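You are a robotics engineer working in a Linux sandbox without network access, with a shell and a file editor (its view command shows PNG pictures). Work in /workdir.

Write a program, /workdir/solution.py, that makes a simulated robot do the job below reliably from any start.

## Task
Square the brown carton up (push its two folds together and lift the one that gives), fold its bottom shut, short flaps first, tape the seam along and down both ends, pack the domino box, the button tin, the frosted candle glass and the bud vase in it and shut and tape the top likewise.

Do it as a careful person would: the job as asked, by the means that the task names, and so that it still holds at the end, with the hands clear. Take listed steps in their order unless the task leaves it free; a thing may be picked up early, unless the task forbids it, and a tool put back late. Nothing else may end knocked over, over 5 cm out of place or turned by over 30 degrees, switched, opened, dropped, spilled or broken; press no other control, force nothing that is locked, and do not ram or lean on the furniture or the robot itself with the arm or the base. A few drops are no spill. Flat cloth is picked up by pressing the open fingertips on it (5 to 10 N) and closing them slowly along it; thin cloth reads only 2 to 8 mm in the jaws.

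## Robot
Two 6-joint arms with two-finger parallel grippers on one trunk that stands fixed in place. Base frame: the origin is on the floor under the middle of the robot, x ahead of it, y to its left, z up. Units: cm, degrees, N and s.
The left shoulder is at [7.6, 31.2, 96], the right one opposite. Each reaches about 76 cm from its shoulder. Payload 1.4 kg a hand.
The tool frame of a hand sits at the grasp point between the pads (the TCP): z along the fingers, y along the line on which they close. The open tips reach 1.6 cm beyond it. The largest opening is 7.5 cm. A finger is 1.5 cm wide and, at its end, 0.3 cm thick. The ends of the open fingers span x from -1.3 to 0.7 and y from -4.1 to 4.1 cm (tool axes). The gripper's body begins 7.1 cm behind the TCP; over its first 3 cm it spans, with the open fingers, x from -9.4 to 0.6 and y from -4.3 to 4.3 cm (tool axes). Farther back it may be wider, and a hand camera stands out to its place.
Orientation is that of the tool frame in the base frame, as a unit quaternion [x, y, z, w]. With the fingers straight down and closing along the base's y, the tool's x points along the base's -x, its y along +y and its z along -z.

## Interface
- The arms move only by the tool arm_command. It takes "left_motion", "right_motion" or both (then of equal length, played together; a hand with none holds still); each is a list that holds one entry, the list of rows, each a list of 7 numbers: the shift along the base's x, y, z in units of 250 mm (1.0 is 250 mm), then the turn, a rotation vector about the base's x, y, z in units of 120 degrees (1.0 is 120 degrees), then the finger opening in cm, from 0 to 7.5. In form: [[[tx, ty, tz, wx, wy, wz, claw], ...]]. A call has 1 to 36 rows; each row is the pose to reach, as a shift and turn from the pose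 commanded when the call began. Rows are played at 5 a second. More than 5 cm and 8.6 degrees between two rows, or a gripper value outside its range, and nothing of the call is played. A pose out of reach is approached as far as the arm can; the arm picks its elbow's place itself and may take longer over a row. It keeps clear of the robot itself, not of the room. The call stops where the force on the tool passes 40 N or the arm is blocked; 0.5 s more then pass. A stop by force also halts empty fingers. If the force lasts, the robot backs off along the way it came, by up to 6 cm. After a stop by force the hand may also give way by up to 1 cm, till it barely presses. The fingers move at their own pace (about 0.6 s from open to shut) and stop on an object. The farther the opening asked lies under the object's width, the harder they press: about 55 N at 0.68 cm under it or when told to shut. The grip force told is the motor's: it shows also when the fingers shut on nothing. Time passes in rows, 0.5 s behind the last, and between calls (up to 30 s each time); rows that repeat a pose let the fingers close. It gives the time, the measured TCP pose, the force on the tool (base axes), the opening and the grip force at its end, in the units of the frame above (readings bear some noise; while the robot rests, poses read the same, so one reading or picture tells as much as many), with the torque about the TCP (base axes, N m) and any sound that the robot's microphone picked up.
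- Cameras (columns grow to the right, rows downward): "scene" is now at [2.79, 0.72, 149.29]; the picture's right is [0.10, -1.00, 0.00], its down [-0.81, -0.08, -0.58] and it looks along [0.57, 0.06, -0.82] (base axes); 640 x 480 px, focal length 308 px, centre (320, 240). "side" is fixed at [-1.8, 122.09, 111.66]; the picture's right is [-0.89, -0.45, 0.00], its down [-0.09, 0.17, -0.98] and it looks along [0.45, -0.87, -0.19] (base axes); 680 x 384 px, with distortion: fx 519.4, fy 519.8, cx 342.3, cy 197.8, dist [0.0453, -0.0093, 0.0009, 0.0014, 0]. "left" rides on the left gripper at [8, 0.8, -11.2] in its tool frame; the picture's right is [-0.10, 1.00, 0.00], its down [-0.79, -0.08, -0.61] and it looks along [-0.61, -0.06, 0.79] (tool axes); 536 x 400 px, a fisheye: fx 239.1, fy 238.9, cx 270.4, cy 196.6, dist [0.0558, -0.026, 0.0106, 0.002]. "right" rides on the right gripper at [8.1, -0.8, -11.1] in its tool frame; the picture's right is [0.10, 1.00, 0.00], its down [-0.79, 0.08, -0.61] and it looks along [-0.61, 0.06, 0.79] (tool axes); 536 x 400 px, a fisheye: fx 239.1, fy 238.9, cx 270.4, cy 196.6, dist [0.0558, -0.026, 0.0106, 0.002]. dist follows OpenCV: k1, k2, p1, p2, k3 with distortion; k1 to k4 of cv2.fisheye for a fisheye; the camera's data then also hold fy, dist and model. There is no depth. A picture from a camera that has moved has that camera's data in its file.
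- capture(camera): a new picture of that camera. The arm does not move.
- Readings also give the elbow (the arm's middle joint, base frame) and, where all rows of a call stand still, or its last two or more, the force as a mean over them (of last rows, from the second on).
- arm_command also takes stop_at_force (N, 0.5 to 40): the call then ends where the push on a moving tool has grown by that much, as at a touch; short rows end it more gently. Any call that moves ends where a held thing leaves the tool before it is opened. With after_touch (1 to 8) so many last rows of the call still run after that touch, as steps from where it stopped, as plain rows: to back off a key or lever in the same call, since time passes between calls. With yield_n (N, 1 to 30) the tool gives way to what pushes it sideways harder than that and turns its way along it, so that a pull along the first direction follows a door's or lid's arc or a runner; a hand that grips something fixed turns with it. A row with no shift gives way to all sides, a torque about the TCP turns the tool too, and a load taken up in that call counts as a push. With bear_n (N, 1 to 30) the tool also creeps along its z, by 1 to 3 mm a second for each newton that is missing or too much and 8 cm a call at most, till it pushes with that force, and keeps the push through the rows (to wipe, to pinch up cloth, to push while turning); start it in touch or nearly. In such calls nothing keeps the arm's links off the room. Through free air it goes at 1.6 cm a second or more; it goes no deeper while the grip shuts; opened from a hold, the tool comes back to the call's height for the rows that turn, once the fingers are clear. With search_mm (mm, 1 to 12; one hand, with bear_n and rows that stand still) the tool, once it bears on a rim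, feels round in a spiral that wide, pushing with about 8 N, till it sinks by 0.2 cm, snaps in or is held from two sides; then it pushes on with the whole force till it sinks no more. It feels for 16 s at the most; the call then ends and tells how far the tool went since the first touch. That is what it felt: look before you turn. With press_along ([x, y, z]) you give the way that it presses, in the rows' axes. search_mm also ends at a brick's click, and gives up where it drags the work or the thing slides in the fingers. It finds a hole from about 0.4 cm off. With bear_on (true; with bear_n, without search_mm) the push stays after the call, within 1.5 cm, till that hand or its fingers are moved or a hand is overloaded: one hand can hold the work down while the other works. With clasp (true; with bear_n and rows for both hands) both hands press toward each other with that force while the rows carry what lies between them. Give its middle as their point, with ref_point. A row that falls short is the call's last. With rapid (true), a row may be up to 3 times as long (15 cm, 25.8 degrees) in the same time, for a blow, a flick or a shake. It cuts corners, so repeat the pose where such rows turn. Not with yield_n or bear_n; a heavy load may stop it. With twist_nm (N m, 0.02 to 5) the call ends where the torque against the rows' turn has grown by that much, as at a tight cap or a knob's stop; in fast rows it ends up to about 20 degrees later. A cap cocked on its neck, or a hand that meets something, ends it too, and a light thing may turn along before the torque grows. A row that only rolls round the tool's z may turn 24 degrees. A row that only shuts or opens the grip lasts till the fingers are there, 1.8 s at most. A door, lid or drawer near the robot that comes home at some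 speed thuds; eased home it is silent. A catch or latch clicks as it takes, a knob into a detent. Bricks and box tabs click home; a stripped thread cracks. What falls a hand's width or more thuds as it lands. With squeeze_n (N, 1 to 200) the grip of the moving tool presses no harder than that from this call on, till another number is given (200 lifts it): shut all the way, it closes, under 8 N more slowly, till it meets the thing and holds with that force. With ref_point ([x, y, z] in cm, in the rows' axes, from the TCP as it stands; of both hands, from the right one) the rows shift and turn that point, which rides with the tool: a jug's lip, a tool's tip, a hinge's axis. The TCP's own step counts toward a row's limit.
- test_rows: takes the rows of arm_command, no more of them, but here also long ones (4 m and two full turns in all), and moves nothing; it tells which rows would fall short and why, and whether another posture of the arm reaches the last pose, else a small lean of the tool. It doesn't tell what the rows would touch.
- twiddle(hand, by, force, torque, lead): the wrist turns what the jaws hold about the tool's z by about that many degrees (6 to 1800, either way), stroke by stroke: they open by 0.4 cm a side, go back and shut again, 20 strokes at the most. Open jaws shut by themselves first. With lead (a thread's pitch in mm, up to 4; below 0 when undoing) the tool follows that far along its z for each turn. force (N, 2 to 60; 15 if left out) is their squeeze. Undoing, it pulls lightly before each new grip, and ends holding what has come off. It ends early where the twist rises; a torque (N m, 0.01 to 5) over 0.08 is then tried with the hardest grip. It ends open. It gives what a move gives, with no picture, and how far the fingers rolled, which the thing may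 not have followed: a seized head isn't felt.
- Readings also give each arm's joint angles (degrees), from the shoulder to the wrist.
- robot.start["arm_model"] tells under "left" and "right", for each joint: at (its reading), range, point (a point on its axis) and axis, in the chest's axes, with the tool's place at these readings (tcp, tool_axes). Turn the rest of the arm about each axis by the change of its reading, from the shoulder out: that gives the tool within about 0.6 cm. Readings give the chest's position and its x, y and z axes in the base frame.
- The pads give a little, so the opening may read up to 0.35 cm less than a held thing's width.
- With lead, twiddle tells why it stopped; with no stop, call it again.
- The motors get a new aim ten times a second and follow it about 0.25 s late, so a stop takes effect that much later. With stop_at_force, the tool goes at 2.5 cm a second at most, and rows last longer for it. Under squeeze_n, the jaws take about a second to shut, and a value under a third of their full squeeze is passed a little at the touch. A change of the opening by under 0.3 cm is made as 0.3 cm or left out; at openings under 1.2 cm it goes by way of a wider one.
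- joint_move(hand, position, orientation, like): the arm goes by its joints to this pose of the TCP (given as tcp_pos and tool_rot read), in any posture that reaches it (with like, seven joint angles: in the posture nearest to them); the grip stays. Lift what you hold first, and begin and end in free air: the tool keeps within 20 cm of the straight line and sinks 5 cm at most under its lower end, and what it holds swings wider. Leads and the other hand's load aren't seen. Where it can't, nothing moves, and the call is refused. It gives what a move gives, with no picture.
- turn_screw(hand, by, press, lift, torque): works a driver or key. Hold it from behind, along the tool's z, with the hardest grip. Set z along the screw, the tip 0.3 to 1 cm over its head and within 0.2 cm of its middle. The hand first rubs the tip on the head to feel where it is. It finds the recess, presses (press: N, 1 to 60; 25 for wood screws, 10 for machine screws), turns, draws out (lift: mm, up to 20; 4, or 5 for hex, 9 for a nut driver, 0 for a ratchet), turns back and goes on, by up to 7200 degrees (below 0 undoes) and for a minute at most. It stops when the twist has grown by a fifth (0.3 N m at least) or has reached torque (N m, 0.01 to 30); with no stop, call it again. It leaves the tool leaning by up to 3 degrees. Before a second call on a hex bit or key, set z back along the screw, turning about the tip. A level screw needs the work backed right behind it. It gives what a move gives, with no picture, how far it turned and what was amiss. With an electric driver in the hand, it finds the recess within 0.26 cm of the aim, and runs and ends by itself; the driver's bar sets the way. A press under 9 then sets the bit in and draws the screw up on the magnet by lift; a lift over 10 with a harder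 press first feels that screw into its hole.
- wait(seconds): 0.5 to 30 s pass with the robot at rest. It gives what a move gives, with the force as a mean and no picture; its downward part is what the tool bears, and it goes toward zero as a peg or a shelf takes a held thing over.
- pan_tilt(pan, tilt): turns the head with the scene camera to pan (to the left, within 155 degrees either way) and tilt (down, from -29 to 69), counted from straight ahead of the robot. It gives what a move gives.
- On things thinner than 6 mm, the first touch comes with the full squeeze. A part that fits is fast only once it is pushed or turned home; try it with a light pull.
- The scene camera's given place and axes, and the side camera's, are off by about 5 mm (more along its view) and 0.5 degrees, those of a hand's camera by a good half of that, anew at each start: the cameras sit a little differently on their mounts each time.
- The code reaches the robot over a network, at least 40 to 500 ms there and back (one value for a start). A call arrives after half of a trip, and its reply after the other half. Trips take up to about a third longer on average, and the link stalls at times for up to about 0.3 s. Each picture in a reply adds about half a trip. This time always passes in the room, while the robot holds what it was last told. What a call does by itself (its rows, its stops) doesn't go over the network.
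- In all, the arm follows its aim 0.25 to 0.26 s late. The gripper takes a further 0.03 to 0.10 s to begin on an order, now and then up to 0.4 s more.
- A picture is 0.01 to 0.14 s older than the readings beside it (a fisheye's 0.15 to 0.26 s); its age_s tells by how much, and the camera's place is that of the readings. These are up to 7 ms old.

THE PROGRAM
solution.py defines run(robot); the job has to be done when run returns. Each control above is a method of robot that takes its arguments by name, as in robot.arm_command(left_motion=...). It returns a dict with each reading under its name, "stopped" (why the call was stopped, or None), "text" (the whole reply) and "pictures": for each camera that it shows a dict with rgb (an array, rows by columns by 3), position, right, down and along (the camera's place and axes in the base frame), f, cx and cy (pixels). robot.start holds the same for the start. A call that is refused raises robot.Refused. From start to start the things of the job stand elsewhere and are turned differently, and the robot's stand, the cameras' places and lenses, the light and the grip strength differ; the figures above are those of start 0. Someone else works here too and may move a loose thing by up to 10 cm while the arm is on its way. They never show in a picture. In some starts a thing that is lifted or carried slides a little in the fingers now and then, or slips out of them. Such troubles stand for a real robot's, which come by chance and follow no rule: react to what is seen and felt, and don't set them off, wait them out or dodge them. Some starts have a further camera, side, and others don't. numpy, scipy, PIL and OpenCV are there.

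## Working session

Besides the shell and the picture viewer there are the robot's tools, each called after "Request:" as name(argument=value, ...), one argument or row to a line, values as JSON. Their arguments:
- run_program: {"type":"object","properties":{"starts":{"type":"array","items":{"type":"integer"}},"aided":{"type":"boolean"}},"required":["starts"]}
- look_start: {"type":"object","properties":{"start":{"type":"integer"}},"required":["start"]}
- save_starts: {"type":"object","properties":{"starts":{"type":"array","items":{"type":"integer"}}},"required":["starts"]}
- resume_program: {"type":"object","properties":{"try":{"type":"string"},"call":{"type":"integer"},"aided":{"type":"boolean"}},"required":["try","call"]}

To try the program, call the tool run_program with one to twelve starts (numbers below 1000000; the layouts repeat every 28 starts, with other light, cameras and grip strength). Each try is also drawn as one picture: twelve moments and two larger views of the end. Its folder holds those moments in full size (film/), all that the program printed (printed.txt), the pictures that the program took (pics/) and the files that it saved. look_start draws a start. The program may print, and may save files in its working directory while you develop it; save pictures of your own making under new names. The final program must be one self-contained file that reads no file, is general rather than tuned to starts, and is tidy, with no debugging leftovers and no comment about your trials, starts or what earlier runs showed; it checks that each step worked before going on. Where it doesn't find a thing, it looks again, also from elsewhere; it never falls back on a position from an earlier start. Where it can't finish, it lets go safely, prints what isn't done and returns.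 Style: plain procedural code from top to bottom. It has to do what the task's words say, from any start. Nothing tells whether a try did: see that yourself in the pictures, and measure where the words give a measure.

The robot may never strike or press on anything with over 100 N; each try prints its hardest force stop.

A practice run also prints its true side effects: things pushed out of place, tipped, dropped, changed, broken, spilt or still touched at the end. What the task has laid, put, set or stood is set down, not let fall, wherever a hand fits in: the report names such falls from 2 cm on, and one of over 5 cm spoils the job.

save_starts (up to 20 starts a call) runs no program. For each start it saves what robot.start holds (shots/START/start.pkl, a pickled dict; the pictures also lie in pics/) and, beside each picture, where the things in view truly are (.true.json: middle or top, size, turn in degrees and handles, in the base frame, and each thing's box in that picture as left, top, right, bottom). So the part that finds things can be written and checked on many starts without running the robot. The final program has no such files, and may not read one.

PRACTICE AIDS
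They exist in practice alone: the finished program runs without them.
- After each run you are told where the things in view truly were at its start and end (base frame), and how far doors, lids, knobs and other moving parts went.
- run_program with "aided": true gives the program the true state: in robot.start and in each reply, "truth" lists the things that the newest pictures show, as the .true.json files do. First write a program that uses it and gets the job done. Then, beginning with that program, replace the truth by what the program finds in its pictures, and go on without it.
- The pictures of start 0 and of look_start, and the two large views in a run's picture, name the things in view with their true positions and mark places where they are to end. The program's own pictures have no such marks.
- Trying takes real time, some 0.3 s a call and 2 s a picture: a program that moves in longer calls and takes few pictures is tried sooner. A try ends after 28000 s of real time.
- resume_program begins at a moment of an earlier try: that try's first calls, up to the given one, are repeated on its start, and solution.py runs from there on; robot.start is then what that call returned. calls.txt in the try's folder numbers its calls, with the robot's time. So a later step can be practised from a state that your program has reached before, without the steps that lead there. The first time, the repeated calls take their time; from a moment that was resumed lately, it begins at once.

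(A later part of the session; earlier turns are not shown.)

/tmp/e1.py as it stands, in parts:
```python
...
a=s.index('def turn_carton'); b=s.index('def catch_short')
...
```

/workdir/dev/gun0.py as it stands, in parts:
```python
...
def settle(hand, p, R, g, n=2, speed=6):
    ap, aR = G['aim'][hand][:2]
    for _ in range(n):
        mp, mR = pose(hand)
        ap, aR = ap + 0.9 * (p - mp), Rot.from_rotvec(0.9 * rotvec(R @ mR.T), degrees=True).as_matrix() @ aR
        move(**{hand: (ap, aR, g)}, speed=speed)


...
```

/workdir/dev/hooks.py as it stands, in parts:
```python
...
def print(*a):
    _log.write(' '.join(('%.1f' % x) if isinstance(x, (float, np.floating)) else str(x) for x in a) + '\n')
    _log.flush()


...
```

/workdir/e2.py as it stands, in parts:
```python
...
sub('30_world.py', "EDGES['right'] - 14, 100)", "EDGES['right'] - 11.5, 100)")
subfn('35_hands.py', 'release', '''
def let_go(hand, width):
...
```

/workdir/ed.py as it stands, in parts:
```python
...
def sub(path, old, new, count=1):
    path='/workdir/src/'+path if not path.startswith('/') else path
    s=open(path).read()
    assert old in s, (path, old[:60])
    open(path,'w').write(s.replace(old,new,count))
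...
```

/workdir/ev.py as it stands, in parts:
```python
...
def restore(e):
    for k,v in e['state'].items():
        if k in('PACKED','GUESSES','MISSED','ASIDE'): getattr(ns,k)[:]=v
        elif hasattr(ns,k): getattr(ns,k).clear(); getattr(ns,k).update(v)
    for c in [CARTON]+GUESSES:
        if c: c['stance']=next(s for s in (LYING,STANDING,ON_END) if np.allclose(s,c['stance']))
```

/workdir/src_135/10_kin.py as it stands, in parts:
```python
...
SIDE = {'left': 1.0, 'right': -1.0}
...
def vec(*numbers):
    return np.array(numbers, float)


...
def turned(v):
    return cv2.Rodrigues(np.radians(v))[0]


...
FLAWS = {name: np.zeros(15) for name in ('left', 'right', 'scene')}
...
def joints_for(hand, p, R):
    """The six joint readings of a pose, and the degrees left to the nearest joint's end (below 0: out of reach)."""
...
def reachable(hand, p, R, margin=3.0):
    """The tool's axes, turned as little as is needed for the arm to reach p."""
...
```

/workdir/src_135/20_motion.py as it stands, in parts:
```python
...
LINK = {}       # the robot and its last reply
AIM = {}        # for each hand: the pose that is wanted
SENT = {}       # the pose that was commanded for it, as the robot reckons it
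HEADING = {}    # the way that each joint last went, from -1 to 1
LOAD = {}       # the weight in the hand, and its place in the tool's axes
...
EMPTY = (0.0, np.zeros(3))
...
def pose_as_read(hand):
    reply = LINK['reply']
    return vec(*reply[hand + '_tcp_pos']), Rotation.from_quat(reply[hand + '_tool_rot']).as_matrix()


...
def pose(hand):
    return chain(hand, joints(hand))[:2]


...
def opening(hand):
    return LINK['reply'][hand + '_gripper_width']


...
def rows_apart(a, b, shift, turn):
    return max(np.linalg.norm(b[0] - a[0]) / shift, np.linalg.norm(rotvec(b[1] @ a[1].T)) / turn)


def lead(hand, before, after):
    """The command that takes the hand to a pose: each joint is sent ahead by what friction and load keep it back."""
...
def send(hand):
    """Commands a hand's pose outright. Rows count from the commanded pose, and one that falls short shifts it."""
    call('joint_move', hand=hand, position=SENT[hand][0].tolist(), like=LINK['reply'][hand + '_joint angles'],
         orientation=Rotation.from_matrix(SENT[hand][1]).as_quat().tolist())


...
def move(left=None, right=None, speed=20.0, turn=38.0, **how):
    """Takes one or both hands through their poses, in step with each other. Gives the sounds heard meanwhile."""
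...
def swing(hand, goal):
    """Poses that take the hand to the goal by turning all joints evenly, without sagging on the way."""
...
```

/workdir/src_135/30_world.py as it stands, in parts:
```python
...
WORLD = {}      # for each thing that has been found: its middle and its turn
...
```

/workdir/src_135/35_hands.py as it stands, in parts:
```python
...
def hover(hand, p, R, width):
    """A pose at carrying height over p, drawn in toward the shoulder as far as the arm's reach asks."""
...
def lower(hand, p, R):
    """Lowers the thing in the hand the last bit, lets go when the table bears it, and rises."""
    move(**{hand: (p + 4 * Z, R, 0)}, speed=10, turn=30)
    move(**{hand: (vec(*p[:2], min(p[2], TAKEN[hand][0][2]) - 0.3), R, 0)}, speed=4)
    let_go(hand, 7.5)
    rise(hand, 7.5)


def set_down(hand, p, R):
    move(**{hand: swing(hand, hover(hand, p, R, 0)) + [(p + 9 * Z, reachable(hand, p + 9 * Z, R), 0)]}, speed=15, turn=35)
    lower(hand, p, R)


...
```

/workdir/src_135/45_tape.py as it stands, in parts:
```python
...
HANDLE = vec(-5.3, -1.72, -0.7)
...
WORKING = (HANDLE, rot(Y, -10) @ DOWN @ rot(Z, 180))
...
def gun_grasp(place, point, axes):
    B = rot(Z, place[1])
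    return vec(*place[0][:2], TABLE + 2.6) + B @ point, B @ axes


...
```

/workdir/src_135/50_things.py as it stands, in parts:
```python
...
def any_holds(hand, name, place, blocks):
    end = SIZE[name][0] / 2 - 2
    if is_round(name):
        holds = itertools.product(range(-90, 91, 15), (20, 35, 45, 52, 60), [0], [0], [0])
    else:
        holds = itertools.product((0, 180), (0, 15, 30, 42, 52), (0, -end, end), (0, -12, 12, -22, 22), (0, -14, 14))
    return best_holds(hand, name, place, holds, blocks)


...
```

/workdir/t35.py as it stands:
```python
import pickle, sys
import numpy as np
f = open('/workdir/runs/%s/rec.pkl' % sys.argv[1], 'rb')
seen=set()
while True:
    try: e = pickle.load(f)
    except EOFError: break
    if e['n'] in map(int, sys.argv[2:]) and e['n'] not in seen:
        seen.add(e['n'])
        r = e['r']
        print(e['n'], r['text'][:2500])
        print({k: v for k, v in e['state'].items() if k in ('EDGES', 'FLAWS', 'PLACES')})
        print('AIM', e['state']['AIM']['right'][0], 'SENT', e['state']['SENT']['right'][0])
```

```bash
cd /workdir && python t35.py 136_start215 315 317 319 593 594; cat src/20_motion.py; grep -n "'flat'" runs/136_start215/log.txt; cat py ns.py | head -80
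```

```text
315 time: 573.9
left_tcp_pos: [48.6, -1.94, 92.84]
left_tool_rot: [0.741, 0.611, -0.193, 0.198]
left_force: [6.1, -1.4, 25.2]
left_moment: [-0.08, 0.57, -0.01]
left_gripper_width: 5.91
left_gripper_force: 0.1
left_joint angles: [32.2, 54.6, 0.0, 37.5, 71.8, 61.9, -64.7]
left_elbow: [25.91, 17.51, 111.3]
right_tcp_pos: [24.95, -15.21, 122.81]
right_tool_rot: [-0.627, 0.32, 0.152, 0.693]
right_force: [-0.6, -1.0, -3.5]
right_moment: [0.08, 0.33, -0.09]
right_gripper_width: 2.19
right_gripper_force: 55.3
right_joint angles: [-2.3, -49.5, 0.0, 124.8, 12.5, 12.3, -48.4]
right_elbow: [-12.11, -29.3, 113.1]
right joints allow a turn about the tool's z of: [170.0, -60.0]
chest position: [-0.03, 0.01, 96.0]
chest axes: [[1.0, 0.0, 0.0002], [0.0, 1.0, 0.0], [-0.0002, 0.0, 1.0]]
head pan, tilt: [-0.1, 54.9]
stops so far: 2
{'EDGES': {'near': np.float64(32.0), 'right': np.float64(-72.0), 'left': np.float64(47.5)}, 'PLACES': {'flat': array([ 48. , -18.8,  74. ]), 'folding': array([42. , -5.3]), 'packing': array([43. , -5.3]), 'bottom': array([47.71941994, -4.3       ]), 'top': array([47.71941994, -4.3       ]), 'gun aside': (array([ 49.12992402, -56.82461968]), 5), 'gun ready': (array([ 47.72993464, -53.86043631]), 30), 'gun home': (array([ 54.4, -51.4]), np.float64(6.0))}, 'FLAWS': {'left': array([ 0.10442407, -0.03308221, -0.21682082, -2.36799566, -0.86992368,
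        1.53438963, -1.0768982 ,  0.26669167,  0.1820511 , -0.14043024,
       -0.1366214 , -0.31325669,  0.08516578, -0.26411521, -0.18783471]), 'right': array([-0.03024723, -0.42459402,  0.12104755,  5.46156318,  1.11370018,
       -1.36337312,  1.84922227, -0.39087393, -0.49797654,  0.02838891,
       -0.01997766, -0.70249105, -0.05746038,  0.20147021,  0.13547467]), 'scene': array([-0.        ,  0.        , -0.        , -0.        , -0.        ,
        0.        , -0.        , -0.        ,  0.        , -0.04091833,
        0.10600129,  0.02294247, -0.17125817, -0.11148553,  0.07757157])}}
AIM [ 25.4785028  -15.89391119 117.2789652 ] SENT [ 23.82450902 -15.04281776 122.57630803]
319 time: 590.6
left_tcp_pos: [46.87, 9.22, 102.33]
left_tool_rot: [0.735, 0.58, -0.244, 0.252]
left_force: [7.2, -1.3, 3.3]
left_moment: [0.06, -0.03, 0.03]
left_gripper_width: 7.47
left_gripper_force: 0.0
left_joint angles: [17.7, 36.9, 0.0, 48.5, 84.4, 50.0, -82.0]
left_elbow: [23.01, 24.6, 117.11]
right_tcp_pos: [40.53, -44.07, 117.47]
right_tool_rot: [0.689, 0.645, 0.272, 0.187]
right_force: [1.6, 0.2, -3.9]
right_moment: [-0.37, -0.01, -0.09]
right_gripper_width: 2.19
right_gripper_force: 55.0
right_joint angles: [-39.6, 11.5, 0.0, 57.1, 83.3, 62.3, 61.3]
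right_elbow: [11.59, -34.63, 121.92]
left joints allow a turn about the tool's z of: [30.0, -10.0]
right joints allow a turn about the tool's z of: [50.0, -40.0]
chest position: [-0.01, 0.01, 96.0]
chest axes: [[1.0, 0.0, 0.0], [0.0, 1.0, 0.0], [0.0, 0.0, 1.0]]
head pan, tilt: [-0.1, 54.9]
stops so far: 2
{'EDGES': {'near': np.float64(32.0), 'right': np.float64(-72.0), 'left': np.float64(47.5)}, 'PLACES': {'flat': array([ 48. , -18.8,  74. ]), 'folding': array([42. , -5.3]), 'packing': array([43. , -5.3]), 'bottom': array([47.71941994, -4.3       ]), 'top': array([47.71941994, -4.3       ]), 'gun aside': (array([ 49.12992402, -56.82461968]), 5), 'gun ready': (array([ 47.72993464, -53.86043631]), 30), 'gun home': (array([ 54.4, -51.4]), np.float64(6.0))}, 'FLAWS': {'left': array([ 0.10442407, -0.03308221, -0.21682082, -2.36799566, -0.86992368,
        1.53438963, -1.0768982 ,  0.26669167,  0.1820511 , -0.14043024,
       -0.1366214 , -0.31325669,  0.08516578, -0.26411521, -0.18783471]), 'right': array([-0.03024723, -0.42459402,  0.12104755,  5.46156318,  1.11370018,
       -1.36337312,  1.84922227, -0.39087393, -0.49797654,  0.02838891,
       -0.01997766, -0.70249105, -0.05746038,  0.20147021,  0.13547467]), 'scene': array([-0.        ,  0.        , -0.        , -0.        , -0.        ,
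        0.        , -0.        , -0.        ,  0.        , -0.04091833,
        0.10600129,  0.02294247, -0.17125817, -0.11148553,  0.07757157])}}
AIM [ 40.75194356 -43.83955345 116.        ] SENT [ 40.67028751 -43.02814466 119.58644251]


# ---------------------------------------------------------------- moving

LINK = {}       # the robot and its last reply
AIM = {}        # for each hand: the pose that is wanted
SENT = {}       # the pose that was commanded for it, as the robot reckons it
HEADING = {}    # the way that each joint last went, from -1 to 1
LOAD = {}       # the weight in the hand, and its place in the tool's axes
TAKEN = {}      # the pose at which the hand took that weight up
EMPTY = (0.0, np.zeros(3))


def begin(robot):
    LINK.update(robot=robot, reply=robot.start)
    for hand in SIDE:
        AIM[hand] = (*pose(hand), float(np.clip(opening(hand), 0, 7.5)))
        SENT[hand] = pose_as_read(hand)
        HEADING[hand], LOAD[hand] = np.zeros(6), EMPTY


def call(name, **arguments):
    robot = LINK['robot']
    try:
        reply = getattr(robot, name)(**arguments)
    except robot.Refused as refusal:
        raise Trouble(f'the robot refused: {refusal}')
    if 'left_tcp_pos' in reply:
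        LINK['reply'] = reply
    return reply


def pose_as_read(hand):
    reply = LINK['reply']
    return vec(*reply[hand + '_tcp_pos']), Rotation.from_quat(reply[hand + '_tool_rot']).as_matrix()


def joints(hand):
    return np.delete(LINK['reply'][hand + '_joint angles'], 2)


def pose(hand):
    return chain(hand, joints(hand))[:2]


def fingertips(hand):
    p, R = pose(hand)
    return p + 1.5 * R[:, 2]


def opening(hand):
    return LINK['reply'][hand + '_gripper_width']


def between(a, b, f):
    return a[0] + f * (b[0] - a[0]), turned(f * rotvec(b[1] @ a[1].T)) @ a[1]


def rows_apart(a, b, shift, turn):
    return max(np.linalg.norm(b[0] - a[0]) / shift, np.linalg.norm(rotvec(b[1] @ a[1].T)) / turn)


def lead(hand, before, after):
    """The command that takes the hand to a pose: each joint is sent ahead by what friction and load keep it back."""
    q = joints_for(hand, *after[:2])[0]
    way = HEADING[hand] = np.clip(HEADING[hand] + (q - joints_for(hand, *before[:2])[0]) / 0.3, -1, 1)
    reach = np.linalg.norm(after[0][:2] - 10 * after[1][:2, 2] - vec(6, 30 * SIDE[hand]))
    lag = vec(0.25, 0.026 * reach, 0.6 if way[2] > 0 else 0.95, 1.2, 0.75, 0.75)
    q = q + way * lag + bending(hand, q, LOAD[hand][0] * Z, LOAD[hand][1])
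    return (*chain(hand, np.clip(q, LOW + 0.5, HIGH - 0.5), FLAWLESS)[:2], after[2])


def send(hand):
    """Commands a hand's pose outright. Rows count from the commanded pose, and one that falls short shifts it."""
    call('joint_move', hand=hand, position=SENT[hand][0].tolist(), like=LINK['reply'][hand + '_joint angles'],
         orientation=Rotation.from_matrix(SENT[hand][1]).as_quat().tolist())


def halt(hands, stopped):
    """After a call that ended early: makes the poses at which the hands stand their commanded ones, as a stop does.

    A soft arm may count as blocked though it has all but arrived. Then the idle hand just takes up its push again."""
    wanted = dict(AIM)
    for hand in SIDE if stopped else hands:
        SENT[hand], AIM[hand], HEADING[hand] = pose_as_read(hand), (*pose(hand), AIM[hand][2]), np.zeros(6)
        if not stopped:
            send(hand)
    if 'was blocked;' not in str(stopped) or any(rows_apart(AIM[hand], wanted[hand], 4.2, 10) > 1 for hand in hands):
        raise Trouble(stopped or 'a pose was out of reach')
    for hand in SIDE.keys() - hands:
        move(**{hand: wanted[hand]}, speed=8)


def move(left=None, right=None, speed=20.0, turn=38.0, **how):
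    """Takes one or both hands through their poses, in step with each other. Gives the sounds heard meanwhile."""
    ways = {hand: way if isinstance(way, list) else [way] for hand, way in (('left', left), ('right', right)) if way}
    track = {hand: [] for hand in ways}
    for k in range(max(map(len, ways.values()))):
        start = dict(AIM)
        goal = {hand: way[min(k, len(way) - 1)] for hand, way in ways.items()}
        count = int(max(rows_apart(start[hand], goal[hand], speed / 5, turn / 5) for hand in ways) + 0.999) or 1
        for f in np.arange(1, count + 1) / count:
            step = {}
            for hand in ways:
                p, R = between(start[hand], goal[hand], f)
                before, AIM[hand] = AIM[hand], (p, reachable(hand, p, R), goal[hand][2])
                step[hand] = (track[hand][-1] if track[hand] else SENT[hand], lead(hand, before, AIM[hand]))
            parts = int(max(rows_apart(*pair, 4.9, 8.5) for pair in step.values())) + 1
            for hand, (a, b) in step.items():
                track[hand] += [(*between(a, b, part / parts), b[2]) for part in range(1, parts + 1)]
    sounds = ''
    for first in range(0, len(next(iter(track.values()))), 36):
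        rows = {hand + '_motion': [[[*((p - SENT[hand][0]) / 25).tolist(), *(rotvec(R @ SENT[hand][1].T) / 120).tolist(),
                                     float(g)] for p, R, g in track[hand][first:first + 36]]] for hand in ways}
        reply = call('arm_command', **rows, **how)
        sounds += str(reply.get('heard', ''))
        if reply['stopped'] or 'out of reach' in reply['text']:
            halt(list(ways), reply['stopped'])
            break
        SENT.update({hand: track[hand][first:first + 36][-1][:2] for hand in ways})
    return sounds


def swing(hand, goal):
    """Poses that take the hand to the goal by turning all joints evenly, without sagging on the way."""
    start = AIM[hand]
    q0, q1 = (joints_for(hand, *end[:2])[0] for end in (start, goal))
    count = int(np.abs(q1 - q0).max() / 12) + 1
    way = []
    for f in np.arange(1, count + 1) / count:
        p, R = chain(hand, q0 + f * (q1 - q0))[:2]
        way.append((vec(*p[:2], max(p[2], start[0][2] + f * (goal[0][2] - start[0][2]))), R, goal[2]))
    return way


def grip(hand, width, force=30):
    """Opens or shuts the fingers where they are, and tells how wide they stand."""
    try:
        move(**{hand: [(*AIM[hand][:2], width)] * 2}, squeeze_n=force)
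    except Trouble:
        if abs(opening(hand) - width) > 0.5:
            raise
    return opening(hand)


def rest(*hands):
    """Takes the hands out to the sides, where they hide little."""
    move(**{hand: swing(hand, (vec(30, 42 * SIDE[hand], 106), leaning(X, 20), 7.5)) for hand in hands}, speed=24)
    for hand in hands:
        if rows_apart(pose(hand), AIM[hand], 0.8, 2.2) > 1:
            send(hand)


def shifted(hand, by, width=None):
    p, R, g = AIM[hand]
    return p + by, R, g if width is None else width
69:{'flat': array([ 48. , -18.8,  74. ]), 'folding': array([42. , -5.3]), 'packing': array([43. , -5.3]), 'bottom': array([47.7, -4.3]), 'top': array([47.7, -4.3]), 'gun aside': (array([ 49.1, -56.8]), 5), 'gun ready': (array([ 47.7, -53.9]), 30)}
#!/bin/bash
cd /workdir; PYTHONPATH=$PYTHONPATH:/workdir exec python "$@"
"""offline namespace with the current src"""
import glob,json,pickle
exec(''.join(open(f).read() for f in sorted(glob.glob('/workdir/src/*.py'))))
from tl import rdir,load,pics,bgr,gam,pin,rec,truth,flat_of,mont
np.set_printoptions(suppress=True,linewidth=200,precision=2)
def rpose(r,h): return vec(*r[h+'_tcp_pos']),Rotation.from_quat(r[h+'_tool_rot']).as_matrix()
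def gun_balls(p,R):
    pts=[(4.2+2.3*cos(a),0.9+2.3*sin(a),0,2.9) for a in range(0,360,45)]+[(u,-1.72,-0.7,1.8) for u in (-13.5,-11,-8,-5,-2)]
    pts+=[(14.1,-5.1,w,1.3) for w in (-1.7,0,1.7)]+[(12.9,-2.6,w,0.8) for w in (-1.7,1.7)]+[(10,-3,w,1.5) for w in (-1.7,1.5)]
    b=np.array(pts); b[:,:3]=p+(b[:,:3]-HANDLE)@(R@WORKING[1].T).T
    return b
def balls(h,P): return np.vstack([hand_balls(h,*P[:2],P[2]),arm_balls(h,*P[:2])])
def bgap(a,b): return float((np.linalg.norm(a[:,None,:3]-b[None,:,:3],axis=2)-a[:,None,3]-b[None,:,3]).min())
```

```bash
cd /workdir && cat dev/main.py | head -120; cat > t45.py <<'E'
from ev import *
run='136_start215'
R={e['n']:e for e in rec(run)}
for n in (316,317,593,594):
    if n in R: print(n,R[n].keys(), R[n].get('name'))
E
./py t45.py; grep -n -E '^ *(31[5-9]|59[2-6])\b' runs/136_start215/calls.txt | cut -c1-400
```

```text
run = guarded(run)
316 dict_keys(['n', 'aim', 'r', 'truth', 'fresh', 'state']) None
315:315 573.9 s arm_command
316:316 578.2 s arm_command
317:317 586.1 s arm_command
318:318 587.0 s joint_move
319:319 590.6 s arm_command
592:592 1108.2 s arm_command
593:593 1116.3 s arm_command
594:594 1117.5 s arm_command
595:595 1118.4 s joint_move
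596:596 1122.6 s arm_command
```

```bash
cd /workdir && cat > t45.py <<'E'
from ev import *
run='136_start215'
R={e['n']:e for e in rec(run)}
e=R[316]; restore(e)
print(e['state'].keys(), e['aim'].keys())
ns.AIM.update(e['aim'])
ns.LINK['reply']=e['r']
for h in SIDE:
    ns.HEADING[h]=np.zeros(6); ns.LOAD[h]=EMPTY; ns.SENT[h]=pose_as_read(h)
ns.LOAD['right']=(5.5,WORKING[1].T@(vec(3,0,0)-HANDLE))
print(WORLD['tape gun'])
p,Rr=gun_grasp(WORLD['tape gun'],*WORKING)
def fake(name,**a):
    rows=a['right_motion'][0]; P,Q=ns.SENT['right']
    keep=FLAWS['right'].copy(); FLAWS['right'][:]=0
    for r in rows:
        pp,RR=P+25*vec(*r[:3]),turned(120*vec(*r[3:6]))@Q
        print(pp.round(1),joints_for('right',pp,RR))
    FLAWS['right'][:]=keep
    print()
    return dict(stopped=None,text='')
ns.call=fake
move(right=swing('right',hover('right',p,Rr,0))+[(p+9*Z,reachable('right',p+9*Z,Rr),0)],speed=15,turn=35)
E
./py t45.py
```

```text
dict_keys(['AIM', 'SENT', 'HEADING', 'WORLD', 'LOAD', 'EDGES', 'CARTON', 'PLACES', 'PACKED', 'GREEN', 'FLAWS', 'SIZE', 'TRIED', 'TAKEN', 'GUESSES', 'STEP', 'MISSED', 'ASIDE']) dict_keys(['left', 'right'])
(array([ 48.03, -53.76]), np.float64(29.25))
[ 25.1 -15.8 122.2] (array([ -2.21, -46.91, 117.18,  34.34,  15.72, -64.79]), np.float64(13.718119932607365))
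[ 26.  -16.3 122. ] (array([ -3.21, -44.96, 115.57,  35.61,  17.08, -60.7 ]), np.float64(15.083591756477972))
[ 26.9 -16.9 121.7] (array([ -4.09, -42.83, 113.77,  37.13,  18.56, -56.79]), np.float64(16.562582443702084))
[ 27.7 -17.5 121.5] (array([ -5.2 , -41.04, 112.34,  38.2 ,  19.82, -52.47]), np.float64(17.823434114528638))
[ 28.4 -18.  121.2] (array([ -6.21, -39.09, 110.74,  39.53,  21.19, -48.33]), np.float64(19.187352087012158))
[ 29.2 -18.6 121. ] (array([ -7.11, -36.97, 108.96,  41.1 ,  22.63, -44.35]), np.float64(20.633057119772317))
[ 29.9 -19.2 120.7] (array([ -8.21, -35.16, 107.53,  42.23,  23.91, -40.04]), np.float64(21.908473567134095))
[ 30.6 -19.9 120.4] (array([ -9.21, -33.2 , 105.93,  43.6 ,  25.26, -35.88]), np.float64(23.262268186727482))
[ 31.3 -20.5 120.2] (array([-10.14, -31.1 , 104.16,  45.19,  26.68, -31.86]), np.float64(24.67615828131671))
[ 31.9 -21.1 119.9] (array([-11.22, -29.27, 102.73,  46.36,  27.95, -27.58]), np.float64(25.950255850002378))
[ 32.5 -21.8 119.7] (array([-12.23, -27.31, 101.13,  47.74,  29.29, -23.43]), np.float64(27.286267016366644))
[ 33.1 -22.4 119.4] (array([-13.16, -25.23,  99.37,  49.32,  30.67, -19.4 ]), np.float64(28.667752162888668))
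[ 33.7 -23.1 119.2] (array([-14.24, -23.39,  97.94,  50.49,  31.93, -15.17]), np.float64(29.929768749236253))
[ 34.3 -23.8 119. ] (array([-15.25, -21.43,  96.34,  51.85,  33.24, -11.05]), np.float64(31.24260415487285))
[ 34.9 -24.4 118.8] (array([-16.19, -19.36,  94.58,  53.4 ,  34.59,  -7.03]), np.float64(32.590988390431455))
[ 35.5 -25.2 118.5] (array([-17.27, -17.52,  93.14,  54.55,  35.84,  -2.88]), np.float64(33.452412060499185))
[ 36.  -25.9 118.3] (array([-18.27, -15.57,  91.54,  55.87,  37.12,   1.18]), np.float64(32.13024066051706))
[ 36.6 -26.6 118.1] (array([-19.21, -13.51,  89.77,  57.36,  38.44,   5.17]), np.float64(30.638744330158687))
[ 37.2 -27.4 117.9] (array([-20.29, -11.67,  88.33,  58.46,  39.67,   9.23]), np.float64(29.535847124111243))
[ 37.8 -28.2 117.7] (array([-21.3 ,  -9.72,  86.73,  59.73,  40.93,  13.22]), np.float64(28.27285018289726))
[ 38.4 -29.  117.5] (array([-22.24,  -7.67,  84.94,  61.15,  42.22,  17.16]), np.float64(26.84868017788608))
[ 39.  -29.9 117.2] (array([-23.32,  -5.84,  83.51,  62.19,  43.44,  21.12]), np.float64(25.810389939718874))
[ 39.6 -30.8 116.9] (array([-24.33,  -3.9 ,  81.9 ,  63.38,  44.68,  25.04]), np.float64(24.618376026535287))
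[ 40.2 -31.6 116.7] (array([-25.27,  -1.86,  80.08,  64.73,  45.95,  28.93]), np.float64(23.267579191914237))
[ 40.7 -32.6 116.4] (array([-26.35,  -0.04,  78.67,  65.7 ,  47.17,  32.79]), np.float64(22.30492833558813))
[ 41.3 -33.6 116. ] (array([-27.35,   1.89,  77.05,  66.81,  48.41,  36.63]), np.float64(21.188399096377083))
[ 41.9 -34.6 115.7] (array([-28.29,   3.93,  75.2 ,  68.09,  49.66,  40.46]), np.float64(19.909070971329044))
[ 42.4 -35.7 115.3] (array([-29.37,   5.73,  73.81,  68.97,  50.89,  44.24]), np.float64(19.026061058575195))
[ 42.9 -36.8 114.9] (array([-30.38,   7.65,  72.18,  70.02,  52.14,  48.01]), np.float64(17.98229895653145))
[ 43.5 -37.9 114.5] (array([-31.32,   9.71,  70.28,  71.24,  53.4 ,  51.79]), np.float64(16.764959248926843))
[ 43.9 -39.2 114. ] (array([-32.4 ,  11.47,  68.93,  72.04,  54.65,  55.49]), np.float64(15.959110174298402))
[ 44.4 -40.4 113.5] (array([-33.4 ,  13.38,  67.29,  73.02,  55.93,  59.21]), np.float64(14.978973103609661))
[ 44.8 -41.6 113. ] (array([-34.34,  15.46,  65.35,  74.19,  57.2 ,  62.95]), np.float64(13.807560924499825))
[ 45.1 -42.9 112.4] (array([-35.42,  17.19,  64.04,  74.93,  58.5 ,  66.6 ]), np.float64(13.071155938325319))
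[ 45.4 -44.3 111.8] (array([-36.43,  19.09,  62.4 ,  75.86,  59.81,  70.28]), np.float64(12.140469038760642))
[ 45.7 -45.6 111.1] (array([-37.37,  21.2 ,  60.4 ,  77.01,  61.12,  73.99]), np.float64(10.993802156986874))

[ 45.9 -47.  110.4] (array([-38.44,  22.89,  59.14,  77.68,  62.48,  77.61]), np.float64(10.315710559682174))
[ 46.  -48.4 109.7] (array([-39.45,  24.79,  57.5 ,  78.58,  63.84,  81.28]), np.float64(9.417093813336038))
[ 46.2 -49.8 109. ] (array([-40.39,  26.93,  55.44,  79.73,  65.19,  84.99]), np.float64(8.270567734311598))
[ 46.1 -51.2 108.1] (array([-41.46,  28.57,  54.24,  80.36,  66.62,  88.6 ]), np.float64(7.638511021679619))
[ 46.1 -52.7 107.3] (array([-42.47,  30.47,  52.61,  81.25,  68.05,  92.27]), np.float64(6.753451988462118))
[ 46.  -54.2 106.5] (array([-43.42,  32.65,  50.47,  82.42,  69.45,  95.99]), np.float64(5.580691494972967))
[ 45.7 -55.6 105.6] (array([-44.47,  34.25,  49.36,  83.02,  70.97,  99.62]), np.float64(4.9838489892223805))
[ 45.4 -57.1 104.6] (array([-45.48,  36.14,  47.73,  83.91,  72.46, 103.32]), np.float64(4.094831649799161))
[ 45.1 -58.5 103.7] (array([-46.45,  38.38,  45.5 ,  85.13,  73.93, 107.07]), np.float64(2.868936455199105))
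[ 45.3 -58.8 102.4] (array([-46.33,  33.98,  56.53,  75.39,  74.13, 107.11]), np.float64(10.88746712932516))
[ 45.5 -58.8  99.7] (array([-46.21,  33.23,  63.8 ,  69.03,  74.33, 107.16]), np.float64(10.84276397380151))
[ 45.6 -58.9  96.7] (array([-46.09,  33.76,  69.66,  63.25,  74.52, 107.2 ]), np.float64(10.797574601605092))
[ 45.7 -58.9  92.4] (array([-45.97,  36.53,  74.47,  57.85,  74.72, 107.25]), np.float64(10.751901130391843))
[ 45.7 -58.9  89.7] (array([-45.85,  37.87,  78.41,  52.76,  74.92, 107.29]), np.float64(10.705745651746298))
[ 45.7 -58.8  86.9] (array([-45.73,  39.73,  81.58,  47.94,  75.12, 107.34]), np.float64(10.659110231561698))
```

```bash
cd /workdir && sed -n 490,560p runs/136_start215/log.txt | cut -c1-330
```

```text
ROLL [-14.5   0.4  84.    0.    0. ] -> [  0.3 -15.2   1.4] trim [-0.3  0.   0. ] [' [-0.  -0.   0.2]']
#277 t=505 | R [ 62.8  -6.5 105.5] e[0.1 0.3 0.1] r[ 0. -1.  1.] F[-0. -1. -0.] g2.19  
ROLL [-14.5  -0.8  84.    0.    0. ] -> [  0.2 -14.8  -0.7] trim [-0.4  0.  -0. ] [' [-0.  -0.   0.2]']
#278 t=507 | R [ 60.2  -6.3 105.7] e[ 4.9 -1.3  2.5] r[ -1. -22.  -4.] F[-12.  -3.  -5.] g2.19  
ROLL [-12.6  -0.8  84.    7.    0. ] -> [ -0.  -11.6  -0.6] trim [-0.3  0.  -0. ] [' [-0.  -0.   0.2]']
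#279 t=508 | R [ 60.1  -6.3 107.2] e[ 4.7 -1.4  2.8] r[ -1. -22.  -4.] F[-11.  -3.  -6.] g2.21  ['heard: rip']
ROLL [-12.6   0.4  84.    7.    0. ] -> [ -0.  -11.5   1. ] trim [-0.3  0.  -0. ] ['rip [-0.  -0.   0.2]']
#280 t=509 | R [ 60.1  -6.3 108.1] e[ 4.6 -1.4  2.4] r[ -1. -22.  -4.] F[-12.  -3.  -6.] g2.21  
ROLL [-12.6   1.6  84.    7.    0. ] -> [  0.  -11.5   1.9] trim [-0.3  0.  -0. ] [' [-0.  -0.   0.2]']
#281 t=510 | R [ 59.9  -6.3 109.6] e[ 4.5 -1.5  3.1] r[ -1. -22.  -5.] F[-11.  -2.  -7.] g2.21  ['heard: rip']
ROLL [-12.6   2.3  84.    7.    0. ] -> [ -0.1 -11.4   3.4] trim [-0.3  0.  -0. ] ['rip [-0.  -0.   0.2]']
#282 t=511 | R [ 60.1  -6.3 109.7] e[ 4.6 -1.5  2.4] r[ -1. -22.  -5.] F[-12.  -3.  -6.] g2.21  
ROLL [-12.6   3.   84.    7.    0. ] -> [ -0.1 -11.4   3.5] trim [-0.3  0.  -0. ] [' [-0.  -0.   0.2]']
#283 t=512 | R [ 60.2  -6.3 110.3] e[ 4.7 -1.5  2.3] r[ -1. -21.  -5.] F[-12.  -3.  -6.] g2.21  
ROLL [-12.6   3.7  84.    7.    0. ] -> [ -0.1 -11.4   4. ] trim [-0.2  0.  -0. ] [' [-0.  -0.   0.2]']
#284 t=514 | R [ 60.5  -6.5 110.1] e[ 1.1 -0.6  0.8] r[ 0. -5. -1.] F[-2.  0. -2.] g2.19  ['heard: rip']
ROLL [-12.6   3.7  83.    1.5   0. ] -> [ -0.2 -12.5   3.9] trim [-0.1  0.  -0. ] ['rip [-0.  -0.   0.2]']
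#285 t=515 | R [ 60.3  -6.5 111. ] e[ 0.9 -0.6  0.8] r[ 0. -4. -1.] F[-2.  0. -2.] g2.19  
ROLL [-12.6   4.5  83.    1.5   0. ] -> [ -0.2 -12.3   4.7] trim [-0.1  0.  -0. ] [' [-0.  -0.2  0.2]']
#286 t=516 | R [ 59.9  -6.2 112.6] e[ 0.5 -0.4  1.6] r[ 0. -5. -1.] F[-1.  1. -2.] g2.19  
ROLL [-12.6   5.3  83.    1.5   0. ] -> [ -0.  -12.1   6.3] trim [-0.1  0.  -0. ] [' [-0.  -0.2  0.2]']
#287 t=517 | R [ 56.8  -5.3 113.8] e[0.2 0.2 1. ] r[ 0. -3.  1.] F[-0. -1. -1.] g2.19  
ROLL [-9.6  6.9 80.   0.   0.5] -> [  0.4 -10.5   7.5] trim [-0.2  0.4 -0. ] [' [-0.  -0.2  0.2]']
#288 t=518 | R [ 56.5  -5.4 113.8] e[0.4 0.1 1. ] r[ 0. -3.  0.] F[-1. -1. -1.] g2.19  
ROLL [-9.6  6.9 80.   0.   0.5] -> [  0.2 -10.4   7.5] trim [-0.3  0.8 -0. ] [' [-0.  -0.2  0.2]']
#289 t=519 | R [ 56.1  -5.5 113.8] e[0.4 0.1 1. ] r[ 0. -3.  0.] F[-1. -1. -1.] g2.19  
ROLL [-9.6  6.9 80.   0.   0.5] -> [  0.1 -10.1   7.5] trim [-0.3  1.  -0. ] [' [-0.  -0.2  0.2]']
#290 t=520 | R [ 55.1  -5.6 113.5] e[0.2 0.1 3.6] r[ 2. -7.  1.] F[-0.  0. -5.] g2.19  ['heard: rip']
ROLL [-10.2   6.7  77.    0.    4. ] -> [-0.1 -9.6  7.3] trim [-0.3  0.7 -0. ] ['rip [-0.  -0.2  0.2]']
#291 t=522 | R [ 54.3  -5.3 113.2] e[0.4 0.5 6.4] r[  4. -14.   2.] F[-0.  0. -9.] g2.19  
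ROLL [-10.    6.7  75.    0.    8. ] -> [-0.2 -9.3  7. ] trim [-0.2  0.3 -0. ] [' [-0.  -0.2  0.2]']
#292 t=524 | R [ 52.  -5. 113.] e[1.3 0.4 7.1] r[  4. -17.   2.] F[ -1.  -0. -10.] g2.19  ['heard: rip']
ROLL [-7.5  6.7 73.   0.   9. ] -> [-0.3 -7.9  6.9] trim [-0.   0.5 -0. ] ['rip [-0.  -0.2  0.2]']
#293 t=525 | L [39.5 -3.5 93.4] e[ 4.8 -5.   7.9] r[-14. -14.   0.] F[  1.  -0. -15.] g5.47  
#294 t=527 | R [ 47.3  -4.1 113. ] e[1.8 0.6 7. ] r[  5. -18.   2.] F[ -2.  -1. -10.] g2.19  ['heard: rip']
ROLL [-3.   6.7 72.   0.   9. ] -> [-0.1 -3.4  6.9] trim [ 0.   0.7 -0. ] ['rip [-0.  -0.2  0.2]']
MARK half 294 t=527
#295 t=529 | L [38.1 -3.5 96.2] e[ 0.  -0.2  0.1] r[-0. -0.  0.] F[-0.  0.  0.] g5.47  
     wall 87.8 bot 90 90 90 -
#296 t=532 | L [52.   8.8 98. ] e[0.9 0.1 0.4] r[-0. -2.  2.] F[-1. -0. -0.] g5.98  
#297 t=536 | L [49.5  1.8 93.4] e[ 1.7 -3.3  8. ] r[-13.  -8.  -1.] F[  0.  -0. -17.] g5.98  
     wall 87.8 bot 90 90 90 -
#298 t=540 | R [ 34.7  -2.  111.1] e[2.4 1.3 8.7] r[ 10. -21.   1.] F[ -1.   1. -11.] g2.19  ['heard: rip, rip']
ROLL [ 3.   6.7 55.   0.   9. ] -> [-0.4  4.3  6.2] trim [ 0.2 -0.  -0. ] ['rip, rip [ 0.4 -0.3  0.4]']
#299 t=542 | R [ 29.5  -1.  109.5] e[2.8 1.9 9.9] r[ 13. -20.   1.] F[ -2.   0. -11.] g2.19  ['heard: rip']
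ROLL [ 7.   6.7 46.   0.   9. ] -> [-0.3  7.   6.4] trim [ 0.3 -0.  -0. ] ['rip [ 0.1 -0.2  0.4]']
#300 t=544 | R [ 24.9   0.1 108.6] e[1.8 2.  9. ] r[ 13. -15.   1.] F[-3. -2. -9.] g2.19  ['heard: rip']
ROLL [10.2  6.7 41.   0.   8. ] -> [ 0.1 10.3  6.6] trim [ 0.2 -0.1 -0. ] ['rip [-0.  -0.1  0.4]']
#301 t=549 | L [48.2 -2.5 93.5] e[ 4.9 -4.7  9.1] r[-16. -15.   0.] F[ -1.   1. -20.] g5.91  
     wall 87.8 bot 90 90 90 -
#302 t=551 | R [ 23.9   0.3 109. ] e[0.5 0.6 4. ] r[ 5. -5. -0.] F[-1.  0. -3.] g2.19  
ROLL [11.   6.7 40.   0.   3. ] -> [ 0.3 11.   7.2] trim [ 0.1 -0.1 -0. ] [' [ 0.  -0.1  0.4]']
#303 t=553 | R [ 20.2   0.3 109.7] e[0.1 0.1 1.6] r[ 3. -1.  0.] F[ 0.  0. -1.] g2.19  
ROLL [14.2  6.9 38.   0.   0. ] -> [ 1.  13.8  8.6] trim [-0.3  0.1 -0. ] [' [ 0.  -0.1 -0.1]']
#304 t=554 | R [ 19.9  -0.1 106.7] e[0.1 0.1 1.7] r[ 3. -2. -1.] F[ 0.  2. -2.] g2.19  
ROLL [14.2  3.8 38.   0.   0. ] -> [ 0.6 13.9  5.8] trim [-0.5  0.3 -1.2] [' [ 0.  -0.1 -0.1]']
#305 t=555 | R [ 20.5  -0.3 104.4] e[0.1 0.2 0.9] r[ 1. -1. -0.] F[-2. -3. -0.] g2.19  
ROLL [13.4  3.4 38.   0.   0. ] -> [ 0.1 13.4  3.3] trim [-0.5  0.3 -1.2] [' [ 0.  -0.1 -0.1]']
#306 t=557 | R [ 21.4  -0.5 104.6] e[-1.   0.8  0.7] r[2. 1. 3.] F[ 1. -3. -0.] g2.19  
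ROLL [12.6  3.3 38.  -3.   0. ] -> [ 0.1 12.1  3.9] trim [-0.6  0.3 -1.5] [' [ 0.  -0.1 -0.1]']
#307 t=558 | R [ 21.6  -0.5 104.7] e[-2.4  1.7  0.4] r[3. 4. 7.] F[ 5. -4.  0.] g2.19  ['heard: rip']
ROLL [12.6  3.3 38.  -7.   0. ] -> [ 0.1 11.8  4.1] trim [-0.6  0.3 -2. ] ['rip [ 0.  -0.1 -0.1]']
#308 t=559 | R [ 22.4  -0.7 103. ] e[-2.4  1.6 -0. ] r[2. 5. 7.] F[ 6. -2.  0.] g2.19  ['heard: rip']
ROLL [12.6  1.5 41.  -7.   0. ] -> [-0.  11.7  1.7] trim [-0.6  0.3 -2.1] ['rip [ 0.  -0.1 -0.1]']
#309 t=560 | R [ 22.4  -0.8 101.4] e[-2.4  1.5 -0.2] r[2. 5. 7.] F[ 5. -3.  1.] g2.19  
ROLL [12.6  0.2 41.  -7.   0. ] -> [-0.1 11.7  0.1] trim [-0.6  0.3 -2.1] [' [ 0.  -0.1 -0.1]']
#310 t=562 | R [ 23.4  -1.3 100.4] e[-2.6  0.9 -2.7] r[-1.  8.  5.] F[6. 2. 2.] g2.19 stopped in row 2 (right hand): the arm was blocked; the commanded pose is now the measured 
#311 t=564 | L [48.1 -2.5 93.4] e[ 4.8 -4.7  9. ] r[-17. -16.  -0.] F[ -2.   1. -20.] g5.91  
ROLL [12.6  0.3 46.  -6.   0. ] -> [-1.9 13.1 -3.4] trim [ 0.2  0.3 -2.1] [' [ 0.  -0.1 -0.1]']
#312 t=566 | R [ 24.7   0.2 102.1] e[-2.4  1.5 -1.8] r[-0.  7.  6.] F[ -2. -19.   5.] g2.19 stopped in row 7 (right hand): the arm was blocked; the commanded pose is now the measured ['heard: snap']
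#313 t=569 | L [48.1 -2.5 93.4] e[ 4.9 -4.7  9. ] r[-17. -16.  -1.] F[ -2.   1. -20.] g5.91  
```

```bash
cd /workdir; grep -c 'blocked' runs/13[0-6]_start*/log.txt
```

```text
runs/130_start57/log.txt:0
runs/130_start61/log.txt:0
runs/130_start62/log.txt:0
runs/130_start67/log.txt:0
runs/130_start71/log.txt:0
runs/130_start72/log.txt:0
runs/130_start73/log.txt:0
runs/130_start74/log.txt:0
runs/130_start75/log.txt:2
runs/130_start76/log.txt:8
runs/130_start77/log.txt:0
runs/130_start78/log.txt:0
runs/131_start102/log.txt:0
runs/131_start103/log.txt:0
runs/131_start104/log.txt:2
runs/131_start107/log.txt:0
runs/131_start76/log.txt:0
runs/131_start79/log.txt:0
runs/131_start80/log.txt:0
runs/131_start82/log.txt:0
runs/131_start83/log.txt:0
runs/131_start92/log.txt:0
runs/131_start94/log.txt:0
runs/131_start95/log.txt:0
runs/132_start140/log.txt:1
runs/132_start141/log.txt:0
runs/132_start142/log.txt:0
runs/132_start143/log.txt:0
runs/132_start144/log.txt:0
runs/132_start145/log.txt:0
runs/132_start146/log.txt:0
runs/132_start147/log.txt:0
runs/132_start149/log.txt:0
runs/132_start152/log.txt:0
runs/134_start204/log.txt:0
runs/134_start206/log.txt:0
runs/134_start232/log.txt:0
runs/134_start234/log.txt:0
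runs/134_start260/log.txt:0
runs/134_start262/log.txt:0
runs/134_start36/log.txt:0
runs/134_start38/log.txt:0
runs/134_start63/log.txt:0
runs/134_start64/log.txt:0
runs/136_start214/log.txt:0
runs/136_start215/log.txt:3
runs/136_start218/log.txt:0
runs/136_start223/log.txt:0
```

```bash
cd /workdir && cat > e_tmp.py <<'E'
from ed import *
sub('50_things.py','(20, 35, 45, 52, 60)','(20, 35, 45, 52, 55, 58, 61)')
sub('20_motion.py','''def halt(hands, stopped):''','''def settle(hand):
    """Sends a hand in free air to its pose again if it has not come to rest there."""
    if rows_apart(pose(hand), AIM[hand], 0.8, 2.2) > 1:
        send(hand)


def halt(hands, stopped):''')
sub('20_motion.py','''    for hand in hands:
        if rows_apart(pose(hand), AIM[hand], 0.8, 2.2) > 1:
            send(hand)
''','''    for hand in hands:
        settle(hand)
''')
sub('20_motion.py','''        SENT[hand], AIM[hand], HEADING[hand] = pose_as_read(hand), (*pose(hand), AIM[hand][2]), np.zeros(6)
        if not stopped:''','''        AIM[hand], HEADING[hand] = (*pose(hand), AIM[hand][2]), np.zeros(6)
        SENT[hand] = pose_as_read(hand) if LOAD[hand] is EMPTY or opening(hand) < 1.2 else lead(hand, AIM[hand], AIM[hand])[:2]
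        if not stopped:''')
sub('35_hands.py','''speed=15, turn=35)
    lower(hand, p, R)''','''speed=15, turn=35)
    settle(hand)
    lower(hand, p, R)''')
E
python e_tmp.py; grep -h -A2 'left the tool' runs/1[23]*/log.txt | cut -c1-260 | head -30
```

```text
#337 t=601 | L [44.4  7.6 96.8] e[ 0.7 -4.3 -7.9] r[ 1. 21. -0.] F[ 7. 24. 23.] g5.97 | R [43.1 -9.6 96.5] e[ 1.1  4.1 -8.2] r[ 1. 21.  0.] F[  3. -30.  27.] g6.00 stopped in row 4 (left hand): the held thing left the tool; the commanded pose is now the  
IN turn_over:1683 tip_over:1130 go:1121
Trouble: stopped in row 4 (left hand): the held thing left the tool; the commanded pose is now the measured one
#338 t=604 | L [ 43.4   9.6 103.5] e[-0.3 -0.2 -0.5] r[ 0.  1. -0.] F[1. 1. 2.] g7.48 | R [ 43.1 -11.3 104.3] e[0.1 0.  0.3] r[ 0. -1.  0.] F[-0.  0. -1.] g7.51  
#339 t=606 | L [ 30.1  41.8 106.1] e[ 0.2 -0.2  0.1] r[-1. -0.  1.] F[-0.  1. -1.] g7.48 | R [ 29.6 -41.8 105.8] e[-0.3  0.2 -0.2] r[ 1.  1. -1.] F[ 0. -1.  1.] g7.51  
--
#400 t=735 | L [ 50.3  24.6 100.7] e[-6.9 -4.2 14.9] r[-0. -1. -5.] F[ 19.  -4. -47.] g0.41 stopped in row 11 (left hand): the held thing left the tool; the commanded pose is now the ['heard: thud']
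Trouble: stopped in row 11 (left hand): the held thing left the tool; the commanded pose is now the measured one
#401 t=739 | L [ 49.2  25.5 103.9] e[ 0.4  0.1 -0.1] r[ 0. -0. -0.] F[-0. -0.  0.] g2.61 | R [ 28.5 -42.4 103.9] e[ 0.1 -0.2 -0.1] r[0. 0. 0.] F[-0.  0.  1.] g7.48  
#402 t=741 | L [ 30.2  42.3 106.2] e[0.2 0.3 0.2] r[ 0. -0. -0.] F[ 0. -0. -1.] g7.48 | R [ 29.8 -41.9 106.1] e[-0.2  0.1  0.1] r[ 1.  0. -0.] F[ 1. -0. -1.] g7.48  
--
#317 t=566 | L [44.4  7.7 97. ] e[ 1.  -4.2 -7.7] r[-0. 20. -1.] F[ 5. 25. 23.] g5.99 | R [ 43.7 -10.2  96.9] e[ 1.3  3.5 -7.8] r[ 1. 20. -0.] F[  2. -26.  25.] g5.95 stopped in row 5 (left hand): the held thing left the tool; the commanded pose is now the  
IN turn_over:1691 tip_over:1130 go:1121
Trouble: stopped in row 5 (left hand): the held thing left the tool; the commanded pose is now the measured one
#318 t=569 | L [ 44.3   9.5 104.2] e[-0.2  0.1  0.2] r[0. 0. 0.] F[ 0. -1. -1.] g7.49 | R [ 43.5 -12.  104. ] e[-0.1 -0.   0. ] r[-0.  0.  0.] F[ 0.  0. -0.] g7.45  
#319 t=572 | L [ 30.1  41.8 106.1] e[ 0.1 -0.2  0.1] r[-1. -1.  1.] F[-0.  1. -1.] g7.49 | R [ 30.5 -42.1 106.3] e[ 0.5 -0.1  0.3] r[-0. -2. -1.] F[-1. -0. -1.] g7.45  
--
#77 t=142 | L [62.  39.2 93.9] e[ 3.3  0.5 -7.1] r[ 0. -0. -0.] F[-17.   6.  16.] g0.65 stopped in row 6 (left hand): the held thing left the tool; the commanded pose is now the  
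IN prepare:1587 shift:1406 rise:761
Trouble: stopped in row 6 (left hand): the held thing left the tool; the commanded pose is now the measured one
#78 t=146 | L [ 56.7  39.9 104.2] e[-0.   0.1  0.2] r[ 0. -0. -0.] F[ 1. -0. -1.] g2.81 | R [ 29.  -42.1 103.8] e[ 0.1 -0.2 -0.2] r[-0.  0. -0.] F[-0.  0.  1.] g7.48  
#79 t=149 | L [ 29.8  41.9 106.1] e[-0.2 -0.1  0.1] r[ 0.  0. -0.] F[ 0.  0. -1.] g7.48 | R [ 29.8 -42.  106.2] e[-0.2  0.   0.2] r[ 0.  0. -0.] F[ 1. -0. -1.] g7.48  
--
#382 t=786 | L [61.3 39.6 80.3] e[-0.   0.1  0.5] r[0. 0. 1.] F[ 1. -0. -1.] g2.27 stopped in row 3 (left hand): the held thing left the tool; the commanded pose is now the  
IN pack:1705 rise:760
Trouble: stopped in row 3 (left hand): the held thing left the tool; the commanded pose is now the measured one
#383 t=787 | L [61.4 39.6 80.5] e[  9.8   1.4 -20.5] r[-0. -0. -0.] F[-29.  -2.  64.] g0.00 | R [ 29.7 -42.  106.5] e[ 0.9 -0.   2.5] r[ 0. -0. -0.] F[  4.  -1. -14.] g7.48 stopped in row 1 (left hand): the held thing left the tool; the commanded pose is now t
Trouble: stopped in row 1 (left hand): the held thing left the tool; the commanded pose is now the measured one
#384 t=792 | L [ 49.8  38.  104. ] e[-0.   0.1  0. ] r[ 1. -0. -0.] F[-0. -0.  0.] g2.19 | R [ 29.1 -42.2 103.9] e[ 0.2 -0.2 -0.1] r[-0.  0. -0.] F[-0.  0.  1.] g7.48  
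#385 t=794 | L [ 29.9  41.9 106.2] e[-0.1 -0.1  0.2] r[ 0. -0. -0.] F[ 0.  0. -1.] g7.48 | R [ 29.9 -42.1 106.2] e[-0.1 -0.1  0.2] r[-0.  0. -0.] F[ 0. -0. -1.] g7.48  
```

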